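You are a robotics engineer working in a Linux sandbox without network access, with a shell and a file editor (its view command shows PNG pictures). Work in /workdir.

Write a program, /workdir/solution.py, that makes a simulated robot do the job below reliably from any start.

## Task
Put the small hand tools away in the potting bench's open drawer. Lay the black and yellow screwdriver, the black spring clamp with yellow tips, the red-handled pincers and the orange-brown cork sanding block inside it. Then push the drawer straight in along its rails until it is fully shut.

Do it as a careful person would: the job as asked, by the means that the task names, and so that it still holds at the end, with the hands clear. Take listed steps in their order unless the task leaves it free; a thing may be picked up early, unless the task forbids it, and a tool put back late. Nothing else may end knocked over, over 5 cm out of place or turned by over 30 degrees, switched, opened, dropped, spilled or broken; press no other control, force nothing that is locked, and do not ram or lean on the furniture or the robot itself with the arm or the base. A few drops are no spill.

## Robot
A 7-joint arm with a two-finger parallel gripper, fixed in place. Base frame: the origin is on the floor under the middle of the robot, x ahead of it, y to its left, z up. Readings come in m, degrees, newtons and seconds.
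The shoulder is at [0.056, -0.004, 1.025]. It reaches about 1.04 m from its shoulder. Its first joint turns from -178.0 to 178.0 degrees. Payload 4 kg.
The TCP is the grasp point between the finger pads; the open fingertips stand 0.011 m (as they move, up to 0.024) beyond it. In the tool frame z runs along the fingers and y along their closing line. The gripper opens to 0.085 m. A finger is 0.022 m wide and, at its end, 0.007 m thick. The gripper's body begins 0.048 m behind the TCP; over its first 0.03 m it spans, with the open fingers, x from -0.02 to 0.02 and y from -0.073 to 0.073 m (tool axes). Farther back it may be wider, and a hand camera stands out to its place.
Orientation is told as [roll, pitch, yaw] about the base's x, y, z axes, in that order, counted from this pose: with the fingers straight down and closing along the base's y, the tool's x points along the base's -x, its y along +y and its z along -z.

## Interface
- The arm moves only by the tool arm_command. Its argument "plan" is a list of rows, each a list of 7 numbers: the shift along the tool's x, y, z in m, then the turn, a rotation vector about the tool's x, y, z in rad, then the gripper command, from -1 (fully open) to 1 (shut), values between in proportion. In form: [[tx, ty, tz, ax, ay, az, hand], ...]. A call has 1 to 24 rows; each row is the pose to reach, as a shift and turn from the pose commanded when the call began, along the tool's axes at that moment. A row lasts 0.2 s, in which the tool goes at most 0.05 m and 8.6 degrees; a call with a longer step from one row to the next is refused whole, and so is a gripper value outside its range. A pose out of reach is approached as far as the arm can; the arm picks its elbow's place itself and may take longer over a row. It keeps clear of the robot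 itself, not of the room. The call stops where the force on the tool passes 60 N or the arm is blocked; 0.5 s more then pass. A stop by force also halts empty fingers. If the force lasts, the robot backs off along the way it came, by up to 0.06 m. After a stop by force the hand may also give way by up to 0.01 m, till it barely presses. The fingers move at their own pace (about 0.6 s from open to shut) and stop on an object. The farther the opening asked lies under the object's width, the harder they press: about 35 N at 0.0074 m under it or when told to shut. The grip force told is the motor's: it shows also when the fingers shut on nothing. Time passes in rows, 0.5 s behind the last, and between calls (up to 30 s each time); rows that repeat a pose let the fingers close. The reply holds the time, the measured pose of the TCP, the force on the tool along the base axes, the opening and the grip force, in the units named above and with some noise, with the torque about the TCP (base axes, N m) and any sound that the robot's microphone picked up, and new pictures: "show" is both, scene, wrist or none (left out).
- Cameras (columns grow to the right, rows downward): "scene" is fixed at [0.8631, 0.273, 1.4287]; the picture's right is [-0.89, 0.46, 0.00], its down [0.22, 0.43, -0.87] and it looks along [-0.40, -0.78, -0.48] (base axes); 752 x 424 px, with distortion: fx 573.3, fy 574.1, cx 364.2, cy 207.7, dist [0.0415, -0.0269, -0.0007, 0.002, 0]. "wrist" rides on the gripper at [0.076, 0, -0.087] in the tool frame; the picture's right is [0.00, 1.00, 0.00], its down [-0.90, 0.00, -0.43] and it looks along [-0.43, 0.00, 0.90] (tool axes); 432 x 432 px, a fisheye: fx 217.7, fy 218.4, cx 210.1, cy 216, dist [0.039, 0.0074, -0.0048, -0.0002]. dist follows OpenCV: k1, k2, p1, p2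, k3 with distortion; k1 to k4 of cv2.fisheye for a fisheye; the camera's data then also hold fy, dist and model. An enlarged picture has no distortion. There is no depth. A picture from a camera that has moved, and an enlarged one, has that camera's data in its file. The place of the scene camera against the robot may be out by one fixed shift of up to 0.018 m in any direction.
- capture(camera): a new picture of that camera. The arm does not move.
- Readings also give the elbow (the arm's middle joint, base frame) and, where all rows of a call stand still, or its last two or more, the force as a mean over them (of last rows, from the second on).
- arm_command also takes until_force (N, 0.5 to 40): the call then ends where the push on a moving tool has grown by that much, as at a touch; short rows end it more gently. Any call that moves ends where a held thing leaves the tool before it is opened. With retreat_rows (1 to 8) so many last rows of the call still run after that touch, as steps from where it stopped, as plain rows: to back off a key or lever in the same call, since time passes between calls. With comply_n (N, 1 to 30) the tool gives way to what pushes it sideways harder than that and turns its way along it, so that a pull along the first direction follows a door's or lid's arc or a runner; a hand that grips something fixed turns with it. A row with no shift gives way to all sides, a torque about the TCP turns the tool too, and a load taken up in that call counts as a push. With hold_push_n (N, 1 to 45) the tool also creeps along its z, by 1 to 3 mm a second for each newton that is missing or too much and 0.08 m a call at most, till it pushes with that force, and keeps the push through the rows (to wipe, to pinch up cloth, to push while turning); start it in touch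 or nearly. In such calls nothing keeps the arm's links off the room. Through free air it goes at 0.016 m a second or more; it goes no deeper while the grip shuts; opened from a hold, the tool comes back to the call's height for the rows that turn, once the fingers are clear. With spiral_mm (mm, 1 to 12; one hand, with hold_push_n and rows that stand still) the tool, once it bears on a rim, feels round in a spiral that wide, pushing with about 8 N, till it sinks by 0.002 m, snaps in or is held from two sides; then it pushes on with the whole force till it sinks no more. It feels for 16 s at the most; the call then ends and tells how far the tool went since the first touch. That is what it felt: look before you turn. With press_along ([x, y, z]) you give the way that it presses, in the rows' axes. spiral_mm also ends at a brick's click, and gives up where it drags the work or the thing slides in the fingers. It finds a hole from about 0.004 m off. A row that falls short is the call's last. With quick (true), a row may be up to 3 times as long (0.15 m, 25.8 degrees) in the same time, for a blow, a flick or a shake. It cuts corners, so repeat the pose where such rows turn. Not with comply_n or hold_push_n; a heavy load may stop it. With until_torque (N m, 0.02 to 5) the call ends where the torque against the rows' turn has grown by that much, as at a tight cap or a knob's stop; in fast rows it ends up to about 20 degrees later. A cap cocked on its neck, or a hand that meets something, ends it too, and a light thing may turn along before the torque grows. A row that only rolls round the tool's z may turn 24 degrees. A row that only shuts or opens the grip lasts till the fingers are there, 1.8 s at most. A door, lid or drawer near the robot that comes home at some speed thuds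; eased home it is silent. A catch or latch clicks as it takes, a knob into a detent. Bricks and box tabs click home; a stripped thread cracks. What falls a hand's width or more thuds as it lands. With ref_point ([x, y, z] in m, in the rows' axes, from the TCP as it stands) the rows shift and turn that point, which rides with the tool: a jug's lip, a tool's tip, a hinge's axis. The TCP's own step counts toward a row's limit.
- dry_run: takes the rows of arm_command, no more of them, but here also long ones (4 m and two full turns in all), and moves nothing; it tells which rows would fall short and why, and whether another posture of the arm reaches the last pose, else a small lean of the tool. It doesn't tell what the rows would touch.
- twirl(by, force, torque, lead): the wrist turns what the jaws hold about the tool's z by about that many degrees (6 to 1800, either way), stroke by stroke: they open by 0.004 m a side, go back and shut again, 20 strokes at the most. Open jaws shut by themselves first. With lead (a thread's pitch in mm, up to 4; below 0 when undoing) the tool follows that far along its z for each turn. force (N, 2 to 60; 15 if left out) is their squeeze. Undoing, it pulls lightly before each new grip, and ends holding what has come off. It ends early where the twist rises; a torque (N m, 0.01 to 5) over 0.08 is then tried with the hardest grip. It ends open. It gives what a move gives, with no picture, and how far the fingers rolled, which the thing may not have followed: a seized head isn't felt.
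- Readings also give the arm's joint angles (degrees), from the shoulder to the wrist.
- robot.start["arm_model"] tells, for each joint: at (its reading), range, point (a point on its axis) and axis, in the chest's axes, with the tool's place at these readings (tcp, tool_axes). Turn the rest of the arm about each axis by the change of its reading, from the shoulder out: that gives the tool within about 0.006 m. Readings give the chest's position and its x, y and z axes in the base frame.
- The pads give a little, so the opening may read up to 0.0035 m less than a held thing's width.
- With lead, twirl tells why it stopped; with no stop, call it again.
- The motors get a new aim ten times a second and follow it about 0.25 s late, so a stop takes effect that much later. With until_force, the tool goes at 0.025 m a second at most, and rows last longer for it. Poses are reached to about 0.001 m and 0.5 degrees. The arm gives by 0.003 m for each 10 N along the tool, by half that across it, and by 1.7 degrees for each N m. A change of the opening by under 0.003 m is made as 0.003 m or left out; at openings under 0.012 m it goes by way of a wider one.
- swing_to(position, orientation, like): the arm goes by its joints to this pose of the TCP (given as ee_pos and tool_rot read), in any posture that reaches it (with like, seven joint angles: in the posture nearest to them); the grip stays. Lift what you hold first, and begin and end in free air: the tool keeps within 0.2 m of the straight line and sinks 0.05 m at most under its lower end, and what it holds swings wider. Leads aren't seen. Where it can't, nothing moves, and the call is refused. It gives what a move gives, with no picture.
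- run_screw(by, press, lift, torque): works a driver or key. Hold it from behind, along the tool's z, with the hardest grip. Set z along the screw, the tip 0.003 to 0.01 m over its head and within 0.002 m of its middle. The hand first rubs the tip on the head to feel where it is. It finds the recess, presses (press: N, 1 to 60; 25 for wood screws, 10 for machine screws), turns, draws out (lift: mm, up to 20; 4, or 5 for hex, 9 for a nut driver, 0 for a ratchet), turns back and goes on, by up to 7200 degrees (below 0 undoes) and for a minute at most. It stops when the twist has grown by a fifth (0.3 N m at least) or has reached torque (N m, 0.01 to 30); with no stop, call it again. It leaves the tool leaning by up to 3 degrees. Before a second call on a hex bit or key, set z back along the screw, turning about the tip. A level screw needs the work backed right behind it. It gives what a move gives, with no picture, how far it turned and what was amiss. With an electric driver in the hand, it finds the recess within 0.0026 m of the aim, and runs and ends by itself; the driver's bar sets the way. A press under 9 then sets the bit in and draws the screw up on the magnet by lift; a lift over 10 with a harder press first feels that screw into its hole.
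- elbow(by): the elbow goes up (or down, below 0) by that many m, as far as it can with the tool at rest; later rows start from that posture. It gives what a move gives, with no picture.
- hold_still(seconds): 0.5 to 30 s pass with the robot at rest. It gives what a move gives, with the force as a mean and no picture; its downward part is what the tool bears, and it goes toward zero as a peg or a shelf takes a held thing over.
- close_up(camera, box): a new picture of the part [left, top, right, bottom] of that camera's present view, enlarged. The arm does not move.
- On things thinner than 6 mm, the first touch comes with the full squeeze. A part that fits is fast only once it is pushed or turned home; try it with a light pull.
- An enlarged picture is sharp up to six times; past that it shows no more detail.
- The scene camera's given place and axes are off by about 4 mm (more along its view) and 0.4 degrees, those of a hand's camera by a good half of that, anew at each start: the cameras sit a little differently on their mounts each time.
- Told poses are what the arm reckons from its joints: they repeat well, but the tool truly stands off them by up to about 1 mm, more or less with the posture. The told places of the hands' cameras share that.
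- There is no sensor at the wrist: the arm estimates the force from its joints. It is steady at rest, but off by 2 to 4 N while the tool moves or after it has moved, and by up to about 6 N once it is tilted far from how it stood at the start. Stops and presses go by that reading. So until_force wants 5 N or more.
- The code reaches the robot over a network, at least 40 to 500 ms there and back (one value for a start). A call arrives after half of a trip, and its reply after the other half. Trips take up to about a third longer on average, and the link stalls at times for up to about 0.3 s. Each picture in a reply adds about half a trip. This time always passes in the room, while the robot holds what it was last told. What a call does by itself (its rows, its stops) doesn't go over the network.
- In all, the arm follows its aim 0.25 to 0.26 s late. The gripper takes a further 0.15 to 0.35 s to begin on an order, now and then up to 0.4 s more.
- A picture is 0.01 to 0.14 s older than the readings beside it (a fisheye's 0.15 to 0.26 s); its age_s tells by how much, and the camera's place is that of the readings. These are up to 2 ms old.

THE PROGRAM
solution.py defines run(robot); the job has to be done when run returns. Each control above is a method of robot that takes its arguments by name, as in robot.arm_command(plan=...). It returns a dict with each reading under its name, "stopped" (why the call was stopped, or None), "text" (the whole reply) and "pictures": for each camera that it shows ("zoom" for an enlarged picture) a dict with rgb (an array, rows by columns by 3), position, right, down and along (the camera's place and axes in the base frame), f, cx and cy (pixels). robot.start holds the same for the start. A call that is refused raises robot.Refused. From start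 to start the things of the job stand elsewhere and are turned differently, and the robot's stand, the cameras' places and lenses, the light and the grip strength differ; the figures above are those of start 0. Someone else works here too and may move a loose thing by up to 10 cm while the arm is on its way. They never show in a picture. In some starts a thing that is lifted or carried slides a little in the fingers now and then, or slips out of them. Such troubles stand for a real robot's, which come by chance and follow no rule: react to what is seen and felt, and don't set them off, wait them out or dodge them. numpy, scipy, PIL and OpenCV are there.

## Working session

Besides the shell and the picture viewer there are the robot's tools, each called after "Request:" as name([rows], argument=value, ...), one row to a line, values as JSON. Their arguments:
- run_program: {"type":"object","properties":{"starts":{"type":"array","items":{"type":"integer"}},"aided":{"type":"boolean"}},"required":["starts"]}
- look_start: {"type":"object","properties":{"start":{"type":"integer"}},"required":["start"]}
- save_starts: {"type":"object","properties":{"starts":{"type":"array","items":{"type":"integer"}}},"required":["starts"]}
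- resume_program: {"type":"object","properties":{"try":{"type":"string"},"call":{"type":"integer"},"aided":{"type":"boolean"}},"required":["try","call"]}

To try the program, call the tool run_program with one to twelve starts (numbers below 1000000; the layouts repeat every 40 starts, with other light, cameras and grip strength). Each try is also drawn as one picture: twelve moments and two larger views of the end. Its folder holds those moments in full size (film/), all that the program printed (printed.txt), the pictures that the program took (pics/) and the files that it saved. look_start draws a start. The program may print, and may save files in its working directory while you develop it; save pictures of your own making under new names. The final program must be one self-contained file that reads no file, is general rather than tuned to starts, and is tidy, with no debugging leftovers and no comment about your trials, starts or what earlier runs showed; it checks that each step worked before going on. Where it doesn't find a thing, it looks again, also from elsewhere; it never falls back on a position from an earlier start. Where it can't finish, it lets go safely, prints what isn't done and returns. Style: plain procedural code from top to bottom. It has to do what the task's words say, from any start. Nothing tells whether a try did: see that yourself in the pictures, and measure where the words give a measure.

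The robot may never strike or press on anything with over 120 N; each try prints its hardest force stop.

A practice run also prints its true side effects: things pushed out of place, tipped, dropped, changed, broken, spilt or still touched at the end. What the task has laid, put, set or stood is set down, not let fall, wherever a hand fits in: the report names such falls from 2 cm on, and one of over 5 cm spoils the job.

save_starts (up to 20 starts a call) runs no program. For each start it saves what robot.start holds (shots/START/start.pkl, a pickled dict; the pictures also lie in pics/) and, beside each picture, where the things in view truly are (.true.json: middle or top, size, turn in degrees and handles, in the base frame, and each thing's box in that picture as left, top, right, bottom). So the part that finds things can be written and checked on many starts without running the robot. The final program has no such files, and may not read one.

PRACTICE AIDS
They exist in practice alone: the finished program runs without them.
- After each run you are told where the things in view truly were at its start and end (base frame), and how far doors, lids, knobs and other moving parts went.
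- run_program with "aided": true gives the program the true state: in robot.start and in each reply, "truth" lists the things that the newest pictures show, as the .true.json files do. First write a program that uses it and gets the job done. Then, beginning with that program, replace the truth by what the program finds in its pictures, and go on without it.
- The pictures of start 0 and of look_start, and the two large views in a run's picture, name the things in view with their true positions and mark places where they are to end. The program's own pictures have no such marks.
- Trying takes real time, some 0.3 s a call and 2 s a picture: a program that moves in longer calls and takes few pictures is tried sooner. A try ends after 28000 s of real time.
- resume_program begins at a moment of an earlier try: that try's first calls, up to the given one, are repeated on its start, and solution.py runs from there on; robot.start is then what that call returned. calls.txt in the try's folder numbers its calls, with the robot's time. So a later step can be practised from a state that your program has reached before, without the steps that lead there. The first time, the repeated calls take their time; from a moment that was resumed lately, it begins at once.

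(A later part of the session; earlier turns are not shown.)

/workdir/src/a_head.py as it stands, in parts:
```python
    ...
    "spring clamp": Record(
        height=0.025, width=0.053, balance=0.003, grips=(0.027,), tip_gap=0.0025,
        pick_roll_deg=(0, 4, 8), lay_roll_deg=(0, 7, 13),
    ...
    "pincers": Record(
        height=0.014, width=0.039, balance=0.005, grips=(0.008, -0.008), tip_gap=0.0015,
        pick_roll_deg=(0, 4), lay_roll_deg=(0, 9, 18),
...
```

```bash
cd /workdir && cat src/f_move.py src/g_steps.py aid.py logov.py dev.py
```

```text
# ---------------------------------------------------------------- moving and looking

def hand_pose(job):
    """The measured position and axes of the hand."""
    bench = turn("z", job.frame[2])
    axes = Rotation.from_euler("xyz", job.reading["tool_rot"], degrees=True).as_matrix() @ turn("y", np.pi)
    return (np.array(job.reading["ee_pos"]) - [job.frame[0], job.frame[1], 0]) @ bench, bench.T @ axes


def angle_between(axes, other):
    return np.arccos(np.clip((np.trace(axes.T @ other) - 1) / 2, -1, 1))


def follow(job, poses, **options):
    """Move through the poses, one a row. Tells whether the last was reached without a stop."""
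    origin, basis = hand_pose(job)
    hand = float(np.clip(1 - 2 * job.opening / MAX_OPENING, -1, 1))
    for first in range(0, len(poses), 24):
        part = poses[first:first + 24]
        plan = [[*map(float, (position - origin) @ basis),
                 *map(float, Rotation.from_matrix(basis.T @ axes).as_rotvec()), hand] for position, axes in part]
        job.reading = job.robot.arm_command(plan=plan, **options)
        origin, basis = part[-1]
        position, axes = hand_pose(job)
        if job.reading["stopped"] or np.linalg.norm(position - origin) > 0.012 or angle_between(axes, basis) > 0.06:
            return False
    return True


def straight(job, position, axes, step=0.03, **options):
    """Move along a straight line in rows of at most step."""
    origin, basis = hand_pose(job)
    swing = Rotation.from_matrix(basis.T @ axes).as_rotvec()
    rows = int(max(np.linalg.norm(position - origin) / step, np.linalg.norm(swing) / 0.13)) + 1
    return follow(job, [(origin + (position - origin) * t, basis @ Rotation.from_rotvec(swing * t).as_matrix())
                        for t in np.arange(1, rows + 1) / rows], **options)


def set_opening(job, opening):
    job.opening = opening
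    follow(job, [hand_pose(job)])


def route(job, corners, step):
    """Rows through corners given as (x, y, z, lean x, lean y, twist), kept within the arm's length."""
    scale = np.array([1, 1, 1, 0.25, 0.25, 0.25])
    poses = []
    for point in along_line(np.array(corners) * scale, 0.005) / scale:
        axes = hand_axes(point[3:5], bearing(job, point[:3]) + point[5])
        pose = (drawn_in(job, point[:3], axes), axes)
        if not poses or np.linalg.norm(pose[0] - poses[-1][0]) > step or angle_between(axes, poses[-1][1]) > 0.115:
            poses.append(pose)
    return poses[1:] + [pose]


def travel(job, position, axes, load=None):
    """Take the hand, with the points `load` that it carries, to a pose by the clearest short route."""
    origin, basis = hand_pose(job)
    last_joint = np.radians(job.reading["joint angles"][6])
    start = np.r_[origin, lean_and_spin(basis)[0], last_joint + wrap(twist(job, origin, basis) - last_joint)]
    end = np.r_[position, lean_and_spin(axes)[0], twist(job, position, axes)]
    body = np.vstack(hand_pieces(MAX_OPENING) + ([] if load is None else [load]))
    room = free_room(heights_without(job, []), FLOOR_Z)
    plans = [[start, end]]
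    for lift in (0, 0.03, 0.06, 0.1, 0.15, 0.2):
        z = max(start[2], end[2]) + lift
        up, down = np.r_[start[:2], z, start[3:]], np.r_[end[:2], z, end[3:]]
        plans.append([start, up, down, end])
        for hub in ((0.0, 0.08), (0.2, 0.08)):
            plans.append([start, up, np.r_[hub, down[2:]], down, end])
            plans.append([start, up, np.r_[hub, up[2:]], np.r_[hub, down[2:]], down, end])
    best, least = None, np.inf
    for corners in plans:
        poses = route(job, corners, 0.035 if load is None else 0.025)
        cost = sum(0.2 + crowding(clearance(room, body @ a.T + p - 0.012 * UP) / 1.5) for p, a in poses)
        if load is not None:
            cost += 5 * sum(p[1] < EDGE_Y + 0.03 and abs(p[0]) > HALF_WIDTH - 0.05 for p, _ in poses)
        if cost < least:
            best, least = poses, cost
        if least < 0.2 * len(best) + 0.5:
            break
    return follow(job, best)


def wrist_picture(job, reply, camera):
    picture = in_frame(reply["pictures"][camera], job.frame)
    picture["hand"] = hand_mask(picture, *hand_pose(job), round(job.reading["gripper_width"], 3))
    return picture


def look(job):
    return wrist_picture(job, job.robot.capture(camera="wrist"), "wrist")


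def look_from(job, position, lean):
    """A wrist picture from over this place, with the camera side of the hand toward the bench."""
    heading = np.pi / 2 + wrap(bearing(job, np.array(position)) - np.pi / 2) / 2
    job.opening = MAX_OPENING
    travel(job, np.array(position), hand_axes(turn("z", heading)[:2, 0] * lean, heading))
    return look(job)


# ---------------------------------------------------------------- the steps of the job

def set_frame(job, frame):
    job.frame = frame
    job.shoulder = (SHOULDER - [frame[0], frame[1], 0]) @ turn("z", frame[2])


def drawer_pictures(job):
    return [look_from(job, position, 0.35) for position in ((0.2, -0.13, 1.06), (-0.12, -0.21, 1.06))]


def bench_pictures(job):
    return [look_from(job, position, 0.55) for position in ((-0.07, 0.03, 1.1), (0.32, 0.0, 1.1))]


def has_moved(before, after):
    return np.linalg.norm(after.pose[:2] - before.pose[:2]) > 0.012 or abs(wrap(after.pose[2] - before.pose[2])) > 0.12


def draw_nearer(job, name, rake):
    """Hook the fingers behind a far tool and slide it toward the robot."""
    before = job.sightings[name]
    job.opening = MAX_OPENING
    if not travel(job, rake.position + 0.08 * UP - 0.06 * rake.axes[:, 2], rake.axes):
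        return
    update_sightings(job, [look(job)], name)
    if name not in job.sightings or has_moved(before, job.sightings[name]):
        return
    position = rake.position + (job.sightings[name].pose - before.pose) * [1, 1, 0]
    job.opening = RAKE_OPENING
    if straight(job, position + 0.045 * UP, rake.axes) and straight(job, position, rake.axes, 0.005, until_force=8):
        straight(job, position + rake.pull * (1 + 0.018 / np.linalg.norm(rake.pull)), rake.axes, 0.01, until_force=12)
        job.sightings[name] = rake.after
    straight(job, drawn_in(job, hand_pose(job)[0] + 0.06 * UP, rake.axes), rake.axes)
    job.opening = MAX_OPENING
    travel(job, hand_pose(job)[0] - 0.07 * rake.axes[:, 2], rake.axes)
    update_sightings(job, [look(job)], name)


def is_holding(job, name):
    return job.opening == 0 and job.reading["gripper_width"] > 0.35 * TOOLS[name].width


def pick_up(job, name, grip):
    """Grip a tool, looking at it twice on the way down, and lift it. Gives the grip, or None."""
    tool = TOOLS[name]
    before = job.sightings[name]
    job.opening = MAX_OPENING
    if not travel(job, grip.position + 0.07 * UP - 0.04 * grip.axes[:, 2], grip.axes):
        return None
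    for height in (tool.height + 0.015, 0.0):
        update_sightings(job, [look(job)], name)
        lying = job.sightings.get(name)
        if not lying or has_moved(before, lying):
            return None
        grip = make_grip(job, name, lying, free_room(heights_without(job, [name]), lying.ground), grip.style)
        if not grip:
            return None
        job.opening = grip.opening
        goal = drawn_in(job, grip.position + grip.rise + between_pads(grip.axes) * height, grip.axes)
        arrived = straight(job, goal, grip.axes) if height else straight(job, goal, grip.axes, 0.005, until_force=8)
        if not arrived:
            break
    if arrived:
        if grip.rise[2] > 0.001:
            set_opening(job, tool.width + 0.004)
            straight(job, grip.position + 0.2 * grip.rise, grip.axes)
        set_opening(job, 0)
        if abs(job.reading["gripper_width"] + 0.002 - tool.width) > 0.008:
            set_opening(job, grip.opening)
    way_up = UP if job.opening == 0 else between_pads(grip.axes)
    straight(job, drawn_in(job, grip.position + 0.055 * way_up, grip.axes), grip.axes, 0.015)
    if not is_holding(job, name):
        return None
    del job.sightings[name]
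    return grip


def lay_down(job, name, berth):
    """Carry the held tool to its berth, lower it till it touches, and let go."""
    tool = TOOLS[name]
    offset, hold_axes = berth.grip.hold
    load = (tool_footprint(name) - tool.height / 2 * UP - offset) @ hold_axes
    entry = berth.position + [0, -berth.slide, SLIDE_HEIGHT]
    above = entry + (TOP_Z - berth.ground) * UP
    if not travel(job, above, berth.axes, load) or not is_holding(job, name):
        return False
    look(job)
    for goal in (entry, berth.position + SLIDE_HEIGHT * UP):
        if not straight(job, goal, berth.axes, 0.015) or not is_holding(job, name):
            return False
    look(job)
    straight(job, berth.position + (FLOOR_Z - berth.ground - 0.002) * UP, berth.axes, 0.003, until_force=8)
    set_opening(job, max(job.reading["gripper_width"] + 0.003, tool.width) + RELEASE_PLAY)
    straight(job, hand_pose(job)[0] + between_pads(berth.axes) * tool.height, berth.axes, 0.01)
    return True


def rise_clear(job):
    """Lift the hand straight up till it is well above the worktop."""
    position, axes = hand_pose(job)
    if position[2] < TOP_Z + 0.08:
        straight(job, drawn_in(job, np.r_[position[:2], TOP_Z + 0.09], axes), axes)


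def pushing_pose(travelled, lean):
    """The hand's pose with its shut fingertips against the handle of a drawer pushed in that far."""
    axes = hand_axes((0, lean), np.pi / 2)
    touch = np.array([0, HANDLE_Y + 0.005 + travelled, HANDLE_Z]) - 0.005 * axes[:, 0]
    return touch - axes @ [0.011, 0, tip_reach(0.02) - 0.012], axes


def shut_drawer(job):
    stroke = EDGE_Y + RECESS - PANEL_Y[0]
    position, axes = pushing_pose(-0.03, 0.1)
    job.opening = 0.02
    travel(job, position + 0.17 * UP, axes)
    straight(job, position, axes)
    straight(job, *pushing_pose(0.1, 0.1), 0.01, until_force=25)
    straight(job, *pushing_pose(stroke - 0.06, 0.68), 0.01, until_force=25)
    straight(job, *pushing_pose(stroke + 0.015, 0.68), 0.004, until_force=14)
    straight(job, *pushing_pose(stroke - 0.08, 0.68))
    look(job)
    straight(job, *pushing_pose(stroke - 0.14, 0.45))
    rise_clear(job)


def run(robot):
    job = Record(robot=robot, reading=robot.start, opening=MAX_OPENING, sightings={})
    find_bench(job)
    for _ in range(14):
        waiting = [name for name in TOOLS if name not in job.sightings or job.sightings[name].ground == TOP_Z]
        if not waiting:
            break
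        if any(name not in job.sightings for name in waiting):
            survey_bench(job)
        for name in filter(job.sightings.get, waiting):
            grips, rake = way_to_fetch(job, name, [])
            if rake:
                draw_nearer(job, name, rake)
                break
            berth = grips and choose_berth(job, name, grips, later_berths(job, name, waiting))
            if berth:
                if pick_up(job, name, berth.grip):
                    look(job)
                    lay_down(job, name, berth)
                    rise_clear(job)
                    survey_drawer(job, drawer_pictures(job))
                rise_clear(job)
                break
    shut_drawer(job)


# ======== development overlay: truth instead of pictures
def _fr():
    i=_T['left potting bench drawer inside'];return np.array([*i['top'][:2],np.radians(i['yaw'])])
def update_sightings(job,pics,name=None):
    for n in TOOLS:
        p,z,tilt=_true(job,n)
        job.sightings[n]=Record(pose=p,ground=TOP_Z if z>0.85 else FLOOR_Z)
def survey_bench(job): update_sightings(job,bench_pictures(job))
def survey_drawer(job,pics): update_sightings(job,pics)
def find_bench(job):
    set_frame(job,_fr())
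    job.drawer=box_heights(DRAWER_WALLS+[(-0.33,0.33,0.085,0.3,0.8),(-0.2375,-0.0025,-0.1365,-0.1195,0.761),(-0.186,-0.014,-0.062,-0.054,0.735)])
    cv2.circle(job.drawer,tuple(np.round(map_cells([0.17,-0.108])).astype(int)),19,0.752,-1)
    job.bench=box_heights([WORKTOP]+VICE);cv2.circle(job.bench,tuple(np.round(map_cells([0.52,0.225])).astype(int)),29,1.02,-1)
    survey_drawer(job,drawer_pictures(job));survey_bench(job)


# ======== development overlay: logging
import pickle as _pk, sys as _sys
_T={};_L=[];_J=[];_OUT=[]
np.set_printoptions(precision=3,suppress=True,linewidth=200)
def _p(*a): _OUT.append(' '.join(str(x) for x in a))
_N={'screwdriver':('cross-head screwdriver',0),'spring clamp':('spring clamp',-0.0215),'pincers':('pincers',-0.005),'sanding block':('sanding block',0)}
def _true(job,n):
    tn,off=_N[n];x=_T[tn];y=wrap(np.radians(x['yaw'])-job.frame[2])
    c=(np.array(x['centre'])-[*job.frame[:2],0])@turn('z',job.frame[2])
    return np.r_[c[:2]+off*np.array([-np.sin(y),np.cos(y)]),y],c[2],x['tilt']
class _Rob:
    def __init__(s,r):
        s.r=r;s.start=r.start;s.Refused=r.Refused;s.n=0;s.last=r.start;s.note('start',r.start,[])
    def note(s,k,rep,who):
        for t in rep.get('truth',[]): _T[t['name']]=t
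        if 'ee_pos' in rep: s.last=rep
        if rep['pictures']: _L.append(dict(n=s.n,who=who,pictures=rep['pictures'],truth=dict(_T),fresh=[t['name'] for t in rep.get('truth',[])],reading={a:s.last[a] for a in ('ee_pos','tool_rot','gripper_width')},frame=getattr(_J[0],'frame',None) if _J else None))
    def __getattr__(s,k):
        def f(**kw):
            rep=getattr(s.r,k)(**kw);s.n+=1;who=[];fr=_sys._getframe(1)
            while fr and fr.f_code.co_name!='run':
                if fr.f_code.co_name not in('follow','_w','<listcomp>'): who.append(fr.f_code.co_name+(':'+fr.f_locals['name'] if isinstance(fr.f_locals.get('name'),str) else ''))
                fr=fr.f_back
            s.note(k,rep,who)
            if 'ee_pos' in rep and _J:
                j=_J[0];p=(np.array(rep['ee_pos'])-[*j.frame[:2],0])@turn('z',j.frame[2])
                extra=[l for l in rep['text'].split('\n') if l.split(':')[0] not in('clock','ee_pos','tool_rot','ft_force','moment','gripper_width','grasp_force','joint angles','elbow','chest position','chest axes') and 'joints allow' not in l]
                _p(s.n,rep['clock'],'<'.join(who[:3]),np.round(p*1000,1),'F',rep['ft_force'],'w',rep['gripper_width'],np.round(rep['joint angles']).astype(int),*(['!!',*extra] if extra else []))
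            return rep
        return f
def _trace(n,show):
    f=globals()[n]
    def _w(*a,**k):
        if a and hasattr(a[0],'robot') and not _J: _J.append(a[0])
        r=f(*a,**k);m=show(r,*a)
        if m: _p('   #',n,*m)
        return r
    globals()[n]=_w
_deg=lambda p:np.r_[p[0]*1000,p[1]*1000,np.degrees(p[2])].round(1)
_trace('set_frame',lambda r,j,f:[_deg(f)])
_trace('choose_berth',lambda r,j,n,*a:[n,r and (_deg(r.pose),'g%.3f slide %.3f cost %.1f grip %.1f'%(r.ground,r.slide,r.cost,r.grip.cost),np.array(r.grip.style)*[57.3,57.3,1000,57.3,1000],np.degrees(lean_and_spin(r.axes)[0]).round())])
_trace('draw_nearer',lambda r,j,n,k:[n,k.pull,'cost %.1f'%k.cost,'want',_deg(k.after.pose),'got',n in j.sightings and _deg(j.sightings[n].pose)])
_trace('pick_up',lambda r,j,n,g:[n,bool(r)])
_trace('lay_down',lambda r,j,n,*a:[n,r])
_sh=lambda r,j,*a:[f"{n[:4]} {_deg(l.pose)} {'T' if l.ground==TOP_Z else 'D'} {getattr(l,'score',0):.2f}" for n,l in j.sightings.items()]
for _n in ('survey_drawer','survey_bench','update_sightings'): _trace(_n,_sh)
#EXTRA
_run=run
def run(robot):
    try: _run(_Rob(robot))
    finally:
        open('log.txt','w').write('\n'.join(_OUT)+'\n');_pk.dump(_L,open('log.pkl','wb'))
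import pickle,json,numpy as np,cv2
from sheet import sheet
def truth(s):
    t={}
    for c in ['scene','wrist']:
        for x in json.load(open(f'shots/{s}/pics/000_{c}.true.json'))['things']: t.setdefault(x['name'],x)
    return t
def start(s): return pickle.load(open(f'shots/{s}/start.pkl','rb'))
def frame(t):
    i=t['left potting bench drawer inside']; a=np.radians(i['yaw'])
    return np.array(i['top'][:2]),a
def R2(a): return np.array([[np.cos(a),-np.sin(a)],[np.sin(a),np.cos(a)]])
def tob(fr,p): return (np.array(p)[...,:2]-fr[0])@R2(fr[1])
def project(p,P):
    d=np.asarray(P,float)-np.asarray(p['position'])
    x=d@np.asarray(p['right']);y=d@np.asarray(p['down']);z=d@np.asarray(p['along'])
    k=p.get('dist')
    if p.get('model')=='fisheye':
        r=np.hypot(x,y)+1e-12;th=np.arctan2(r,z);t2=th*th
        s=th*(1+t2*(k[0]+t2*(k[1]+t2*(k[2]+t2*k[3]))))/r;x=x*s;y=y*s
    else:
        z=np.maximum(z,1e-3);x=x/z;y=y/z
        if k is not None:
            r2=np.minimum(x*x+y*y,2);s=1+r2*(k[0]+r2*(k[1]+r2*k[4]))
            x,y=x*s+2*k[2]*x*y+k[3]*(r2+2*x*x),y*s+k[2]*(r2+2*y*y)+2*k[3]*x*y
    return np.stack([p['cx']+p['f']*x,p['cy']+p.get('fy',p['f'])*y],-1)
def ortho(p,fr,z,u0,u1,v0,v1,res):
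    u,v=np.meshgrid(np.arange(u0,u1,res),np.arange(v1,v0,-res))
    xy=np.stack([u,v],-1)@R2(fr[1]).T+fr[0]
    m=project(p,np.dstack([xy,np.full(u.shape,z)])).astype(np.float32)
    return cv2.remap(p['rgb'],m[...,0],m[...,1],cv2.INTER_CUBIC)
def grid(im,u0,u1,v0,v1,res,step=0.05):
    im=im.copy();o=im.copy()
    for u in np.arange(np.ceil(u0/step)*step,u1,step):
        x=int(round((u-u0)/res));cv2.line(o,(x,0),(x,9999),(0,255,255),1);cv2.putText(im,f'{u*100:.0f}',(x+2,12),0,0.4,(255,0,255),1)
    for v in np.arange(np.ceil(v0/step)*step,v1,step):
        y=int(round((v1-v)/res));cv2.line(o,(0,y),(9999,y),(0,255,255),1);cv2.putText(im,f'{v*100:.0f}',(2,y-2),0,0.4,(255,0,255),1)
    return cv2.addWeighted(im,0.7,o,0.3,0)
def loadpic(fn):
    p=json.load(open(fn.replace('.png','.json')));p['rgb']=cv2.imread(fn)[...,::-1].copy()
    for k in ['position','right','down','along']: p[k]=np.array(p[k])
    return p
def plane(p,o,e1,e2,u0,u1,v0,v1,res):
    u,v=np.meshgrid(np.arange(u0,u1,res),np.arange(v1,v0,-res))
    m=project(p,np.asarray(o)+u[...,None]*e1+v[...,None]*e2).astype(np.float32)
    return cv2.remap(p['rgb'],m[...,0],m[...,1],cv2.INTER_CUBIC)
def inbench(p,fr):
    M=np.eye(3);M[:2,:2]=R2(fr[1]);q=dict(p)
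    q['position']=(np.asarray(p['position'])-np.r_[fr[0],0])@M
    for k in ['right','down','along']: q[k]=np.asarray(p[k])@M
    return q
def wire(im,p,b,sc=1,col=(255,0,0)):
    import itertools
    C=np.array(list(itertools.product(b[0:2],b[2:4],b[4:6])))
    for i in range(8):
        for j in [1,2,4]:
            if not i&j:
                q=(project(p,np.linspace(C[i],C[i|j],30))+0.5)*sc-0.5
                cv2.polylines(im,[np.round(q*8).astype(np.int32)],False,col,1,cv2.LINE_AA,3)
NAMES={'screwdriver':('cross-head screwdriver',0),'spring clamp':('spring clamp',-0.0215),'pincers':('pincers',-0.005),'sanding block':('sanding block',0)}
def toolpose(t,fr,n):
    tn,off=NAMES[n];x=t[tn];y=np.radians(x['yaw'])-fr[1];y=(y+np.pi)%(2*np.pi)-np.pi
    return np.r_[tob(fr,x['centre'])+off*np.array([-np.sin(y),np.cos(y)]),y]
def load(*parts):
    import types,glob
    m=types.ModuleType('m');src=''.join(open(f).read() for f in sorted(glob.glob('src/*.py')) if not parts or f[4] in parts[0])
    open('tmp/cur.py','w').write(src);exec(compile(src,'tmp/cur.py','exec'),m.__dict__);return m
```

```bash
cd /workdir && grep -v update_sightings runs/007_start4/log.txt | cut -c1-190 | sed -n 1,75p
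```

```text
   # set_frame [342. 524. -45.]
1 4.8 travel<look_from<drawer_pictures [ 200.3 -130.5 1060.2] F [-1.7, 1.0, -1.6] w 0.0851 [ 56   4  17 103  -3  53   5]
3 7.8 travel<look_from<drawer_pictures [-120.7 -210.4 1060.4] F [-1.2, 0.2, -2.0] w 0.0851 [ 89   9   0  98  10  56 -30]
   # survey_drawer scre [-96.2  62.2  19. ] T 0.00 spri [  67.9  108.8 -113. ] T 0.00 pinc [209.2  90.1  77. ] T 0.00 sand [-114.6  186.7    3. ] T 0.00
5 10.4 travel<look_from<bench_pictures [ -69.6   30.8 1099.4] F [-1.0, 0.9, -1.8] w 0.0851 [ 73  25   4  73   7  52 -16]
7 13.7 travel<look_from<bench_pictures [ 319.5   -0.8 1099.9] F [-3.0, 0.6, -1.9] w 0.0851 [ 32  16   7  85 -11  48  16]
   # survey_bench scre [-96.2  62.2  19. ] T 0.00 spri [  67.9  108.8 -113. ] T 0.00 pinc [209.2  90.1  77. ] T 0.00 sand [-114.6  186.7    3. ] T 0.00
   # choose_berth screwdriver (array([  9., -54., 130.]), 'g0.727 slide 0.027 cost 2.5 grip 0.9', array([  0.   ,   0.   , -52.   ,  10.001,  22.   ]), array([2., 1.]))
9 38.7 travel<pick_up:screwdriver [-142.5   36.3 1017.7] F [-0.2, -1.6, -1.0] w 0.0851 [ 78  49  17  39 -12  84 -94]
11 40.4 straight<pick_up:screwdriver [-141.7   35.4  952.2] F [-1.8, -0.6, -1.4] w 0.0501 [ 79  49  17  50 -12  72 -93]
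   # pick_up screwdriver False
13 41.6 straight<rise_clear [-141.6   35.9  968.3] F [-1.6, 0.5, -0.4] w 0.0501 [ 79  49  17  47 -12  75 -93]
   # choose_berth screwdriver (array([ -30.,  -99., -180.]), 'g0.727 slide 0.000 cost 5.7 grip 2.3', array([  0.   , -10.001, -66.   ,  10.001,  22.   ]), array([ 10., -10.]))
14 66.9 travel<pick_up:screwdriver [-143.5   77.3 1020.5] F [-1.6, 0.5, -1.0] w 0.0851 [ 68  60  10  14 -20  97 -86]
16 68.5 straight<pick_up:screwdriver [-155.9   88.   953.2] F [-1.5, 0.3, -0.7] w 0.0501 [ 69  61  10  25 -19  86 -84]
18 71.4 straight<pick_up:screwdriver [-157.5   94.5  910.4] F [-1.1, -0.1, -0.8] w 0.0501 [ 69  63   9  28 -20  80 -82]
19 73.4 set_opening<pick_up:screwdriver [-157.7   94.5  910.6] F [-1.4, 0.5, -1.0] w 0.028 [ 69  63   9  28 -20  80 -82] !! mean force: [-1.31, 0.3, -0.94]
20 74.9 straight<pick_up:screwdriver [-157.5   94.3  965.9] F [-1.3, -0.8, -2.0] w 0.028 [ 68  66   9  11 -20  94 -87]
   # pick_up screwdriver True
22 80.6 travel<lay_down:screwdriver [ 33.7 -95.2 955.2] F [-0.1, 0.7, -1.9] w 0.028 [ 59  39 -11  70  12  85  65]
24 84.0 straight<lay_down:screwdriver [ 33.1 -95.2 802.6] F [-0.2, 0.7, -0.8] w 0.028 [ 59  50 -11  80  15  65  61]
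25 84.9 straight<lay_down:screwdriver [ 34.  -96.4 801.8] F [-0.8, 2.4, -1.2] w 0.028 [ 59  50 -11  80  15  65  61]
27 89.1 straight<lay_down:screwdriver [ 33.4 -96.  757.7] F [-0.5, 1.1, 4.2] w 0.028 [ 59  54 -10  81  16  60  60]
28 90.4 set_opening<lay_down:screwdriver [ 33.4 -96.1 756.4] F [-0.1, 0.6, 1.0] w 0.0381 [ 59  54 -10  81  16  59  59] !! mean force: [-0.14, 0.97, 2.33]
29 91.7 straight<lay_down:screwdriver [ 33.7 -91.  782.3] F [-0.9, 0.8, -1.8] w 0.0381 [ 60  52 -10  80  15  63  61]
   # lay_down screwdriver True
30 93.8 straight<rise_clear [ 33.1 -90.1 970.7] F [-0.1, 0.7, -2.5] w 0.0381 [ 58  39 -13  67  13  88  65]
31 97.4 travel<look_from<drawer_pictures [ 200.  -130.6 1060.5] F [-1.8, -0.6, -2.1] w 0.0851 [ 46   5   5 103  -2  53   3]
33 100.2 travel<look_from<drawer_pictures [-120.5 -209.4 1059.6] F [-0.4, 0.1, -3.1] w 0.0851 [ 78  10 -13  97  13  56 -32]
   # survey_drawer spri [  67.9  108.8 -113. ] T 0.00 pinc [209.2  90.1  77. ] T 0.00 sand [-114.6  186.7    3. ] T 0.00 scre [ -30.4  -98.3 -180. ] D 0.00
   # choose_berth spring clamp (array([ 81.,  -9., -80.]), 'g0.727 slide 0.081 cost 4.4 grip 0.9', array([180.013,  30.002,  27.   ,   0.   ,  22.   ]), array([-5., 30.]))
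35 112.6 travel<pick_up:spring clamp [  49.1   60.5 1008.8] F [-0.6, 0.7, -2.3] w 0.0851 [ 68  32   5  77  23  50 -54]
37 114.3 straight<pick_up:spring clamp [ 54.   79.5 945.6] F [-1.1, 0.1, -2.1] w 0.0753 [ 67  38   6  80  24  42 -56]
39 116.9 straight<pick_up:spring clamp [ 55.2  78.6 906.3] F [-2.0, 0.5, -1.3] w 0.0753 [ 69  40   8  83  25  36 -60]
40 118.7 set_opening<pick_up:spring clamp [ 56.   78.5 906. ] F [-1.2, 0.5, -1.7] w 0.056 [ 69  40   8  83  25  36 -60] !! mean force: [-1.18, 0.63, -1.74]
41 120.2 straight<pick_up:spring clamp [ 55.   79.3 962.1] F [1.1, 0.5, -4.8] w 0.056 [ 67  37   5  78  23  45 -55]
   # pick_up spring clamp True
43 122.9 travel<lay_down:spring clamp [  86.7 -121.8  949.8] F [1.4, 0.7, -2.4] w 0.056 [ 43  11 -16 124  17  16 -17]
45 126.2 straight<lay_down:spring clamp [  86.1 -121.6  796.8] F [-1.5, 0.3, -2.7] w 0.056 [ 65  34  12 134  19 -19 -21]
46 128.2 straight<lay_down:spring clamp [ 85.6 -40.4 798.1] F [-2.4, 0.5, -4.9] w 0.056 [ 56  38   4 119  24  -8 -23]
48 132.3 straight<lay_down:spring clamp [ 87.  -39.8 753.2] F [-1.1, -1.3, 1.9] w 0.056 [ 59  45   8 120  21 -16 -22]
49 133.9 set_opening<lay_down:spring clamp [ 87.  -40.  753.2] F [-1.3, -1.0, -1.3] w 0.0664 [ 59  45   8 120  21 -16 -22] !! mean force: [-1.25, -1.05, -1.16]
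50 135.2 straight<lay_down:spring clamp [ 87.  -40.6 775.7] F [-0.5, -0.7, -3.5] w 0.0664 [ 59  41   7 119  21 -11 -22]
   # lay_down spring clamp True
51 137.3 straight<rise_clear [ 87.5 -40.3 970.1] F [-0.1, 0.7, -3.6] w 0.0664 [ 39  19 -19 108  16  25 -14]
52 139.0 travel<look_from<drawer_pictures [ 200.6 -130.3 1060.3] F [-1.4, 1.0, -2.4] w 0.0851 [ 22   5 -20 102   2  52   1]
54 141.9 travel<look_from<drawer_pictures [-120.7 -209.7 1059.4] F [-1.0, -1.3, -1.1] w 0.0851 [ 57  12 -40  96  22  58 -40]
   # survey_drawer pinc [209.2  90.1  77. ] T 0.00 sand [-114.6  186.7    3. ] T 0.00 scre [ -30.4  -98.3 -180. ] D 0.00 spri [ 81.4  -7.6 -79. ] D 0.00
   # choose_berth pincers (array([  12., -156., -170.]), 'g0.727 slide 0.000 cost 14.3 grip 0.6', array([ 0.   , 10.001, -8.   ,  0.   , 22.   ]), array([ -8., -11.]))
56 152.6 travel<pick_up:pincers [ 204.3   73.6 1013.2] F [0.3, 0.3, -0.9] w 0.0851 [ 33  43 -23  52  19  78 -19]
58 154.2 straight<pick_up:pincers [207.   80.4 934.7] F [-0.1, 0.6, -1.0] w 0.0613 [ 33  47 -22  60  20  66 -22]
60 156.4 straight<pick_up:pincers [206.5  78.9 905.7] F [-0.3, 1.9, -0.3] w 0.0613 [ 33  48 -21  64  20  62 -22]
61 158.2 set_opening<pick_up:pincers [206.1  78.6 905.8] F [-1.5, 2.4, -0.9] w 0.0468 [ 33  48 -21  64  20  62 -23] !! mean force: [-0.81, 2.64, -0.58]
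62 159.5 set_opening<pick_up:pincers [206.1  78.7 905.8] F [-1.0, 2.7, -1.0] w 0.0608 [ 33  48 -21  64  20  62 -23] !! mean force: [-1.06, 2.58, -1.0]
63 161.1 straight<pick_up:pincers [207.6  79.5 961.6] F [-1.8, -0.1, -2.5] w 0.0608 [ 33  45 -22  58  19  70 -21]
   # pick_up pincers False
   # choose_berth pincers (array([  12., -156., -170.]), 'g0.727 slide 0.000 cost 14.3 grip 0.6', array([ 0.   , 10.001, -8.   ,  0.   , 22.   ]), array([ -8., -11.]))
64 169.0 travel<pick_up:pincers [ 204.3   72.5 1014.5] F [0.2, 0.4, -1.2] w 0.0851 [ 34  43 -22  52  18  78 -20]
66 170.6 straight<pick_up:pincers [208.2  79.2 934.7] F [-0.5, 0.7, -2.2] w 0.0613 [ 33  47 -22  60  21  67 -22]
68 172.8 straight<pick_up:pincers [207.2  77.8 905. ] F [-1.8, 1.2, -1.8] w 0.0613 [ 32  48 -22  64  21  62 -22]
69 174.6 set_opening<pick_up:pincers [206.6  78.6 905.8] F [-0.9, 0.6, -1.9] w 0.0468 [ 32  48 -22  64  21  62 -22] !! mean force: [-1.31, 0.7, -2.09]
70 175.9 set_opening<pick_up:pincers [206.7  78.7 905.8] F [-0.8, 0.8, -1.8] w 0.0616 [ 32  48 -22  64  21  62 -22] !! mean force: [-0.86, 0.71, -1.95]
71 177.4 straight<pick_up:pincers [207.7  78.  961. ] F [-1.9, 1.2, -2.3] w 0.0616 [ 33  45 -22  58  20  70 -21]
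   # pick_up pincers False
   # choose_berth pincers (array([  12., -156., -170.]), 'g0.727 slide 0.000 cost 14.2 grip 0.6', array([ 0.   , 10.001, -8.   ,  0.   , 22.   ]), array([ -8., -11.]))
72 185.4 travel<pick_up:pincers [ 205.6   72.1 1015.7] F [1.1, -0.6, -1.9] w 0.0851 [ 34  43 -23  52  19  78 -20]
74 187.0 straight<pick_up:pincers [208.   79.3 934.8] F [-1.4, 1.3, -1.1] w 0.0613 [ 33  46 -22  61  19  66 -21]
76 189.2 straight<pick_up:pincers [208.5  79.7 904.5] F [0.5, 0.4, -0.2] w 0.0613 [ 33  48 -21  63  20  62 -22]
77 191.2 set_opening<pick_up:pincers [208.5  79.6 905.5] F [-0.4, 0.5, -0.2] w 0.0465 [ 33  48 -21  63  20  62 -22] !! mean force: [-0.23, 0.84, -0.17]
78 192.5 set_opening<pick_up:pincers [208.5  79.7 905.6] F [-0.2, 0.5, -0.3] w 0.0616 [ 33  48 -21  63  20  62 -22] !! mean force: [-0.34, 0.53, -0.26]
79 194.0 straight<pick_up:pincers [208.1  79.5 960.6] F [-0.2, 0.5, -2.3] w 0.0616 [ 32  46 -23  58  20  70 -21]
   # pick_up pincers False
   # choose_berth pincers (array([  12., -156., -170.]), 'g0.727 slide 0.000 cost 14.2 grip 0.6', array([ 0.   , 10.001, -8.   ,  0.   , 22.   ]), array([ -8., -11.]))
80 201.3 travel<pick_up:pincers [ 206.6   72.3 1015.9] F [-0.2, 1.2, -1.2] w 0.0851 [ 33  43 -23  52  19  78 -20]
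82 202.9 straight<pick_up:pincers [209.1  78.8 933.9] F [0.8, 0.6, -0.7] w 0.0613 [ 33  46 -22  61  20  66 -22]
```

```bash
cd /workdir && sed -n 8,16p runs/007_start4/log.txt | cut -c1-200; echo; cut -c1-200 runs/007_start3/log.txt | grep -v "look_from" | head -120
```

```text
   # update_sightings scre [-96.2  62.2  19. ] T 0.00 spri [  67.9  108.8 -113. ] T 0.00 pinc [209.2  90.1  77. ] T 0.00 sand [-114.6  186.7    3. ] T 0.00
   # survey_bench scre [-96.2  62.2  19. ] T 0.00 spri [  67.9  108.8 -113. ] T 0.00 pinc [209.2  90.1  77. ] T 0.00 sand [-114.6  186.7    3. ] T 0.00
   # choose_berth screwdriver (array([  9., -54., 130.]), 'g0.727 slide 0.027 cost 2.5 grip 0.9', array([  0.   ,   0.   , -52.   ,  10.001,  22.   ]), array([2., 1.]))
9 38.7 travel<pick_up:screwdriver [-142.5   36.3 1017.7] F [-0.2, -1.6, -1.0] w 0.0851 [ 78  49  17  39 -12  84 -94]
   # update_sightings scre [-96.2  62.2  19. ] T 0.00 spri [  67.9  108.8 -113. ] T 0.00 pinc [209.2  90.1  77. ] T 0.00 sand [-114.6  186.7    3. ] T 0.00
11 40.4 straight<pick_up:screwdriver [-141.7   35.4  952.2] F [-1.8, -0.6, -1.4] w 0.0501 [ 79  49  17  50 -12  72 -93]
   # update_sightings scre [-101.8  124.5   25. ] T 0.00 spri [  67.9  108.8 -113. ] T 0.00 pinc [209.2  90.1  77. ] T 0.00 sand [-114.6  186.7    3. ] T 0.00
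   # pick_up screwdriver False
13 41.6 straight<rise_clear [-141.6   35.9  968.3] F [-1.6, 0.5, -0.4] w 0.0501 [ 79  49  17  47 -12  75 -93]

   # set_frame [342. 524. -45.]
   # update_sightings scre [ 68.6 106.8   0. ] T 0.00 spri [-123.3   57.5  175. ] T 0.00 pinc [182.6 235.3 162. ] T 0.00 sand [-97.6 210.7  75. ] T 0.00
   # survey_drawer scre [ 68.6 106.8   0. ] T 0.00 spri [-123.3   57.5  175. ] T 0.00 pinc [182.6 235.3 162. ] T 0.00 sand [-97.6 210.7  75. ] T 0.00
   # update_sightings scre [ 68.6 106.8   0. ] T 0.00 spri [-123.3   57.5  175. ] T 0.00 pinc [182.6 235.3 162. ] T 0.00 sand [-97.6 210.7  75. ] T 0.00
   # survey_bench scre [ 68.6 106.8   0. ] T 0.00 spri [-123.3   57.5  175. ] T 0.00 pinc [182.6 235.3 162. ] T 0.00 sand [-97.6 210.7  75. ] T 0.00
   # choose_berth screwdriver (array([   3., -165., -170.]), 'g0.727 slide 0.000 cost 2.5 grip 0.9', array([180.013,   0.   , -52.   ,  10.001,  22.   ]), array([  4., -22.]))
9 36.0 travel<pick_up:screwdriver [  16.8   97.9 1019.7] F [0.3, 2.2, -0.8] w 0.0851 [ 54  51 -19  35  19  86  70]
   # update_sightings scre [ 68.6 106.8   0. ] T 0.00 spri [-123.3   57.5  175. ] T 0.00 pinc [182.6 235.3 162. ] T 0.00 sand [-97.6 210.7  75. ] T 0.00
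11 37.7 straight<pick_up:screwdriver [ 16.3  96.1 950.3] F [0.5, 2.1, -1.1] w 0.0502 [ 52  51 -20  48  19  74  68]
   # update_sightings scre [ 68.6 106.8   0. ] T 0.00 spri [-123.3   57.5  175. ] T 0.00 pinc [182.6 235.3 162. ] T 0.00 sand [-97.6 210.7  75. ] T 0.00
13 40.4 straight<pick_up:screwdriver [ 16.8 104.3 909.4] F [1.6, 2.1, -0.4] w 0.0502 [ 52  54 -19  50  20  69  67]
14 41.6 set_opening<pick_up:screwdriver [ 16.9 104.3 909.5] F [1.7, 1.9, 0.0] w 0.0281 [ 52  54 -19  50  20  69  67] !! mean force: [1.5, 1.88, -0.15]
15 43.0 straight<pick_up:screwdriver [ 15.8 104.  963.7] F [0.2, 1.7, -1.2] w 0.0281 [ 52  52 -20  43  19  77  69]
   # pick_up screwdriver True
17 48.8 travel<lay_down:screwdriver [  53.7 -150.4  957.8] F [0.4, 1.5, -0.9] w 0.0281 [ 68  38  15  73  -9  92 -87]
19 51.8 straight<lay_down:screwdriver [  53.5 -148.4  802.1] F [2.0, 0.5, -1.2] w 0.0281 [ 67  50  13  83 -11  71 -85]
20 52.7 straight<lay_down:screwdriver [  52.3 -149.6  803.1] F [1.8, 0.7, -2.0] w 0.0281 [ 67  49  13  83 -11  71 -86]
22 56.7 straight<lay_down:screwdriver [  53.5 -150.1  756.4] F [0.6, 0.2, 1.8] w 0.0281 [ 66  54  13  84 -12  66 -84]
23 57.9 set_opening<lay_down:screwdriver [  53.5 -150.   756.1] F [0.7, 1.1, 2.6] w 0.0388 [ 66  54  13  84 -12  66 -84] !! mean force: [0.6, 0.43, 2.63]
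24 59.3 straight<lay_down:screwdriver [  51.7 -139.5  781.8] F [1.7, 1.1, -1.5] w 0.0388 [ 66  52  13  81 -12  70 -85]
   # lay_down screwdriver True
25 61.4 straight<rise_clear [  51.  -139.5  970.3] F [2.3, -0.7, -1.7] w 0.0388 [ 67  39  14  70  -8  95 -88]
   # update_sightings spri [-123.3   57.5  175. ] T 0.00 pinc [182.6 235.3 162. ] T 0.00 sand [-97.6 210.7  75. ] T 0.00 scre [   1.4 -168.3 -170. ] D 0.00
   # survey_drawer spri [-123.3   57.5  175. ] T 0.00 pinc [182.6 235.3 162. ] T 0.00 sand [-97.6 210.7  75. ] T 0.00 scre [   1.4 -168.3 -170. ] D 0.00
   # choose_berth spring clamp (array([  63.,  -63., -130.]), 'g0.727 slide 0.036 cost 2.6 grip 0.4', array([ 0.   , 20.001, 27.   ,  0.   , 22.   ]), array([-13., -15.]))
30 82.8 travel<pick_up:spring clamp [-133.7   57.9 1012.4] F [0.9, 1.4, -2.0] w 0.0851 [ 55  56 -35  31  12  86  58]
   # update_sightings spri [-123.3   57.5  175. ] T 0.00 pinc [182.6 235.3 162. ] T 0.00 sand [-97.6 210.7  75. ] T 0.00 scre [   1.4 -168.3 -170. ] D 0.00
32 84.3 straight<pick_up:spring clamp [-146.4   59.4  946.3] F [0.9, 0.3, -0.4] w 0.0752 [ 54  58 -34  40  12  76  57]
   # update_sightings spri [-123.3   57.5  175. ] T 0.00 pinc [182.6 235.3 162. ] T 0.00 sand [-97.6 210.7  75. ] T 0.00 scre [   1.4 -168.3 -170. ] D 0.00
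34 87.1 straight<pick_up:spring clamp [-146.7   59.8  904.8] F [0.8, 1.7, -0.5] w 0.0752 [ 53  60 -34  45  12  70  57]
35 89.0 set_opening<pick_up:spring clamp [-146.9   59.2  904.7] F [0.7, 1.6, -0.5] w 0.0562 [ 53  60 -34  46  12  70  57] !! mean force: [0.85, 1.64, -0.34]
36 90.5 straight<pick_up:spring clamp [-146.6   58.6  960.7] F [1.0, -0.1, -1.8] w 0.0562 [ 54  58 -34  39  12  78  57]
   # pick_up spring clamp True
38 93.6 travel<lay_down:spring clamp [  49.  -114.8  951.1] F [1.3, 0.4, -1.8] w 0.0562 [ 25  46 -51  75  17  82 112]
40 96.8 straight<lay_down:spring clamp [  47.4 -116.8  797.5] F [0.3, -0.4, -2.1] w 0.0562 [ 26  57 -46  86  24  62 112]
41 98.1 straight<lay_down:spring clamp [ 46.9 -81.7 797.2] F [0.7, -1.0, -2.1] w 0.0562 [ 29  60 -45  76  24  68 114]
43 102.2 straight<lay_down:spring clamp [ 48.4 -80.3 751.3] F [0.5, -0.3, -1.1] w 0.0562 [ 29  64 -43  77  26  63 114]
44 103.2 set_opening<lay_down:spring clamp [ 48.3 -80.4 750.2] F [0.3, -0.6, -0.6] w 0.0669 [ 29  65 -43  77  26  63 114] !! mean force: [0.3, -0.52, -0.45]
45 104.4 straight<lay_down:spring clamp [ 48.6 -80.6 776.2] F [0.7, 0.8, -0.5] w 0.0669 [ 28  62 -45  78  25  65 114]
   # lay_down spring clamp True
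46 107.2 straight<rise_clear [ 48.9 -80.  969.2] F [2.0, 0.9, 0.1] w 0.0669 [ 28  49 -50  65  17  88 114]
   # update_sightings pinc [182.6 235.3 162. ] T 0.00 sand [-97.6 210.7  75. ] T 0.00 scre [   1.4 -168.3 -170. ] D 0.00 spri [  63.7  -61.7 -128. ] D 0.00
   # survey_drawer pinc [182.6 235.3 162. ] T 0.00 sand [-97.6 210.7  75. ] T 0.00 scre [   1.4 -168.3 -170. ] D 0.00 spri [  63.7  -61.7 -128. ] D 0.00
51 121.9 travel<draw_nearer:pincers [ 180.5  248.5 1035.5] F [0.5, 4.0, -1.4] w 0.0851 [ 44  51 -17  43  35  54 -36]
   # update_sightings pinc [182.6 235.3 162. ] T 0.00 sand [-97.6 210.7  75. ] T 0.00 scre [   1.4 -168.3 -170. ] D 0.00 spri [  63.7  -61.7 -128. ] D 0.00
53 123.7 straight<draw_nearer:pincers [193.  284.  952.8] F [-0.8, 3.4, -0.3] w 0.0505 [ 44  59 -15  41  36  47 -37]
54 126.4 straight<draw_nearer:pincers [193.6 284.3 906.5] F [-0.3, 1.9, 1.0] w 0.0505 [ 44  61 -13  45  37  41 -40]
55 133.1 straight<draw_nearer:pincers [144.9 138.5 909.1] F [2.1, 3.7, 2.9] w 0.0505 [ 54  42   0  85  45  24 -65]
56 135.1 straight<draw_nearer:pincers [145.  138.3 967.5] F [-0.4, 2.4, 0.0] w 0.0505 [ 51  38  -6  81  41  32 -57]
57 136.7 travel<draw_nearer:pincers [ 131.3   97.4 1021.7] F [0.8, 2.7, -0.2] w 0.0851 [ 52  30  -8  85  38  37 -55]
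   # update_sightings pinc [142.8 117.  155. ] T 0.00 sand [-97.6 210.7  75. ] T 0.00 scre [   1.4 -168.3 -170. ] D 0.00 spri [  63.7  -61.7 -128. ] D 0.00
   # draw_nearer pincers [-0.042 -0.128 -0.   ] cost 1.8 want [140.8 106.9 162. ] got [142.8 117.  155. ]
   # choose_berth pincers (array([225., -24., 120.]), 'g0.727 slide 0.063 cost 14.4 grip 1.6', array([ 0.   , 30.002,  8.   ,  0.   , 22.   ]), array([-8., 30.]))
59 144.2 travel<pick_up:pincers [ 161.1  107.9 1010.8] F [-0.5, 2.0, -0.7] w 0.0851 [ 16  57 -57  46  19  77  59]
   # update_sightings pinc [142.8 117.  155. ] T 0.00 sand [-97.6 210.7  75. ] T 0.00 scre [   1.4 -168.3 -170. ] D 0.00 spri [  63.7  -61.7 -128. ] D 0.00
61 146.0 straight<pick_up:pincers [144.5 116.7 936.1] F [0.9, 0.2, 1.8] w 0.0612 [ 16  62 -57  53  22  67  59]
   # update_sightings pinc [142.8 117.  155. ] T 0.00 sand [-97.6 210.7  75. ] T 0.00 scre [   1.4 -168.3 -170. ] D 0.00 spri [  63.7  -61.7 -128. ] D 0.00
63 148.1 straight<pick_up:pincers [142.8 116.7 906.7] F [1.8, 1.3, -1.5] w 0.0612 [ 15  63 -56  55  23  64  59]
64 150.1 set_opening<pick_up:pincers [143. 117. 907.] F [2.3, 1.3, -1.5] w 0.0437 [ 15  63 -56  56  23  63  59] !! mean force: [2.24, 1.37, -1.42]
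65 151.5 straight<pick_up:pincers [143.3 116.3 961.2] F [-0.4, -0.2, -4.7] w 0.0437 [ 17  60 -56  50  21  70  59]
   # pick_up pincers True
67 154.0 travel<lay_down:pincers [222.5 -89.7 954.1] F [0.6, 0.7, -3.5] w 0.0437 [-12  23 -53 117  17  21  28]
69 157.2 straight<lay_down:pincers [221.2 -87.8 801.4] F [0.5, 1.9, -2.5] w 0.0437 [ 15  38 -20 126  24 -10  25]
70 158.8 straight<lay_down:pincers [223.4 -26.  801.7] F [0.4, 1.8, -4.9] w 0.0437 [ 16  42 -22 115  24  -2  24]
72 163.1 straight<lay_down:pincers [222.6 -25.6 757.3] F [0.4, 1.2, -1.5] w 0.0437 [ 20  47 -17 116  23  -9  25] !! stopped in row 16: the force on the tool changed by as much as was asked; the comman
73 164.3 set_opening<lay_down:pincers [222.4 -25.2 757.5] F [0.2, 1.6, 0.6] w 0.0536 [ 20  47 -17 116  23  -9  25] !! mean force: [0.16, 1.48, -0.26]
74 165.4 straight<lay_down:pincers [220.8 -27.4 771. ] F [1.0, 2.2, -0.7] w 0.0536 [ 19  45 -18 116  23  -8  25]
   # lay_down pincers True
75 167.5 straight<rise_clear [220.3 -27.4 970.7] F [-0.6, 2.0, 0.0] w 0.0536 [  0  27 -45 105  16  26  28]
   # update_sightings sand [-97.6 210.7  75. ] T 0.00 scre [   1.4 -168.3 -170. ] D 0.00 spri [  63.7  -61.7 -128. ] D 0.00 pinc [223.5 -25.8 120. ] D 0.00
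   # survey_drawer sand [-97.6 210.7  75. ] T 0.00 scre [   1.4 -168.3 -170. ] D 0.00 spri [  63.7  -61.7 -128. ] D 0.00 pinc [223.5 -25.8 120. ] D 0.00
   # choose_berth sanding block (array([-90.,  15.,  90.]), 'g0.727 slide 0.072 cost 6.1 grip 2.8', array([  0.   ,  40.003, -30.   ,   0.   ,  22.   ]), array([ 0., 40.]))
80 178.8 travel<pick_up:sanding block [-113.3  152.2 1003.6] F [-0.9, 2.5, 0.3] w 0.0851 [ 68  52 -26  50  57  63 -69]
   # update_sightings sand [-97.6 210.7  75. ] T 0.00 scre [   1.4 -168.3 -170. ] D 0.00 spri [  63.7  -61.7 -128. ] D 0.00 pinc [223.5 -25.8 120. ] D 0.00
82 180.2 straight<pick_up:sanding block [-106.6  179.   950.9] F [0.0, 2.1, -0.1] w 0.0851 [ 67  57 -23  50  59  58 -71]
   # update_sightings sand [-97.6 210.7  75. ] T 0.00 scre [   1.4 -168.3 -170. ] D 0.00 spri [  63.7  -61.7 -128. ] D 0.00 pinc [223.5 -25.8 120. ] D 0.00
84 183.1 straight<pick_up:sanding block [-106.5  177.6  904.9] F [0.5, 2.1, -1.1] w 0.0851 [ 68  59 -21  54  61  53 -76]
85 185.0 set_opening<pick_up:sanding block [-106.8  177.6  906.1] F [0.9, 1.8, 1.6] w 0.0619 [ 68  59 -21  54  60  53 -76] !! mean force: [0.62, 1.7, 0.48]
86 186.4 straight<pick_up:sanding block [-105.9  177.7  959.5] F [-0.8, 2.1, -1.5] w 0.0619 [ 67  56 -23  49  57  58 -70]
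   # pick_up sanding block True
88 189.3 travel<lay_down:sanding block [-89.9 -91.2 950.5] F [0.8, 1.3, -0.7] w 0.0619 [  71   25  -22  112   74   38 -103]
90 192.3 straight<lay_down:sanding block [-89.5 -91.4 796.9] F [-1.3, 2.2, -1.0] w 0.0619 [  75   45  -18  119  113   41 -147]
91 194.0 straight<lay_down:sanding block [-89.9 -18.7 797.6] F [0.3, 0.8, -0.2] w 0.0619 [  71   47  -16  108  108   33 -134]
93 198.0 straight<lay_down:sanding block [-90.7 -18.7 752.2] F [0.6, 1.9, 3.0] w 0.0619 [  71   54  -16  108  117   37 -142]
94 199.3 set_opening<lay_down:sanding block [-89.7 -19.3 750.1] F [0.9, 2.0, 0.1] w 0.0714 [  71   54  -16  108  117   37 -142] !! mean force: [0.84, 2.21, 1.06]
95 200.9 straight<lay_down:sanding block [-90.5 -19.4 780.5] F [0.8, 3.0, -1.4] w 0.0714 [  72   50  -15  108  110   34 -136]
   # lay_down sanding block True
96 203.7 straight<rise_clear [-91.3 -19.  968.6] F [-0.3, 1.3, -1.3] w 0.0714 [ 65  30 -24 100  68  38 -89]
   # update_sightings scre [   1.4 -168.3 -170. ] D 0.00 spri [  63.7  -61.7 -128. ] D 0.00 pinc [223.5 -25.8 120. ] D 0.00 sand [-92.6  17.7  90. ] D 0.00
   # survey_drawer scre [   1.4 -168.3 -170. ] D 0.00 spri [  63.7  -61.7 -128. ] D 0.00 pinc [223.5 -25.8 120. ] D 0.00 sand [-92.6  17.7  90. ] D 0.00
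101 212.7 travel<shut_drawer [   0.4 -315.4  959.3] F [0.2, 1.5, -0.5] w 0.0198 [ 33   7 -53 120  12  52 -47]
102 214.6 straight<shut_drawer [  -0.4 -315.2  787.4] F [-0.1, 1.6, -0.1] w 0.0198 [ 64  30 -24 136  54  19 -91]
103 220.5 straight<shut_drawer [   0.5 -186.9  788.6] F [-1.2, -0.6, -2.6] w 0.0198 [ 48  40 -32 115  45  33 -67]
104 226.7 straight<shut_drawer [ -0.3 -46.8 778.4] F [-2.4, 0.2, -3.2] w 0.0201 [  63   46  -13  121  132   33 -154]
105 231.1 straight<shut_drawer [ -0.1  13.4 774.7] F [-0.3, 2.7, -1.3] w 0.0198 [  64   48   -7  110  128   24 -146] !! heard: click stopped in row 19: the force on the tool changed by as much as was 
106 232.3 straight<shut_drawer [ -0.1 -68.3 778.1] F [-0.2, 1.3, -0.5] w 0.0198 [  64   45  -14  125  134   36 -156]
108 233.9 straight<shut_drawer [  -0.4 -127.3  782. ] F [0.4, 2.3, -1.3] w 0.0198 [  74   37    0  125  111   13 -138]
109 236.9 straight<rise_clear<shut_drawer [  -1.3 -127.4  970. ] F [0.8, 1.1, -1.6] w 0.0198 [ 52  16 -27 112  36  37 -58]
```

```bash
cd /workdir && sed -i 's/height=0.025, width=0.053/height=0.025, width=0.056/; s/height=0.014, width=0.039/height=0.014, width=0.046/' src/a_head.py && sed -i 's/abs(job.reading\["gripper_width"\] + 0.002 - tool.width) > 0.008/abs(job.reading["gripper_width"] - tool.width) > 0.008/' src/g_steps.py && cat src/*.py aid.py logov.py > solution.py && python3 -c "import ast;ast.parse(open('solution.py').read())"
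```

```text
(no output)
```

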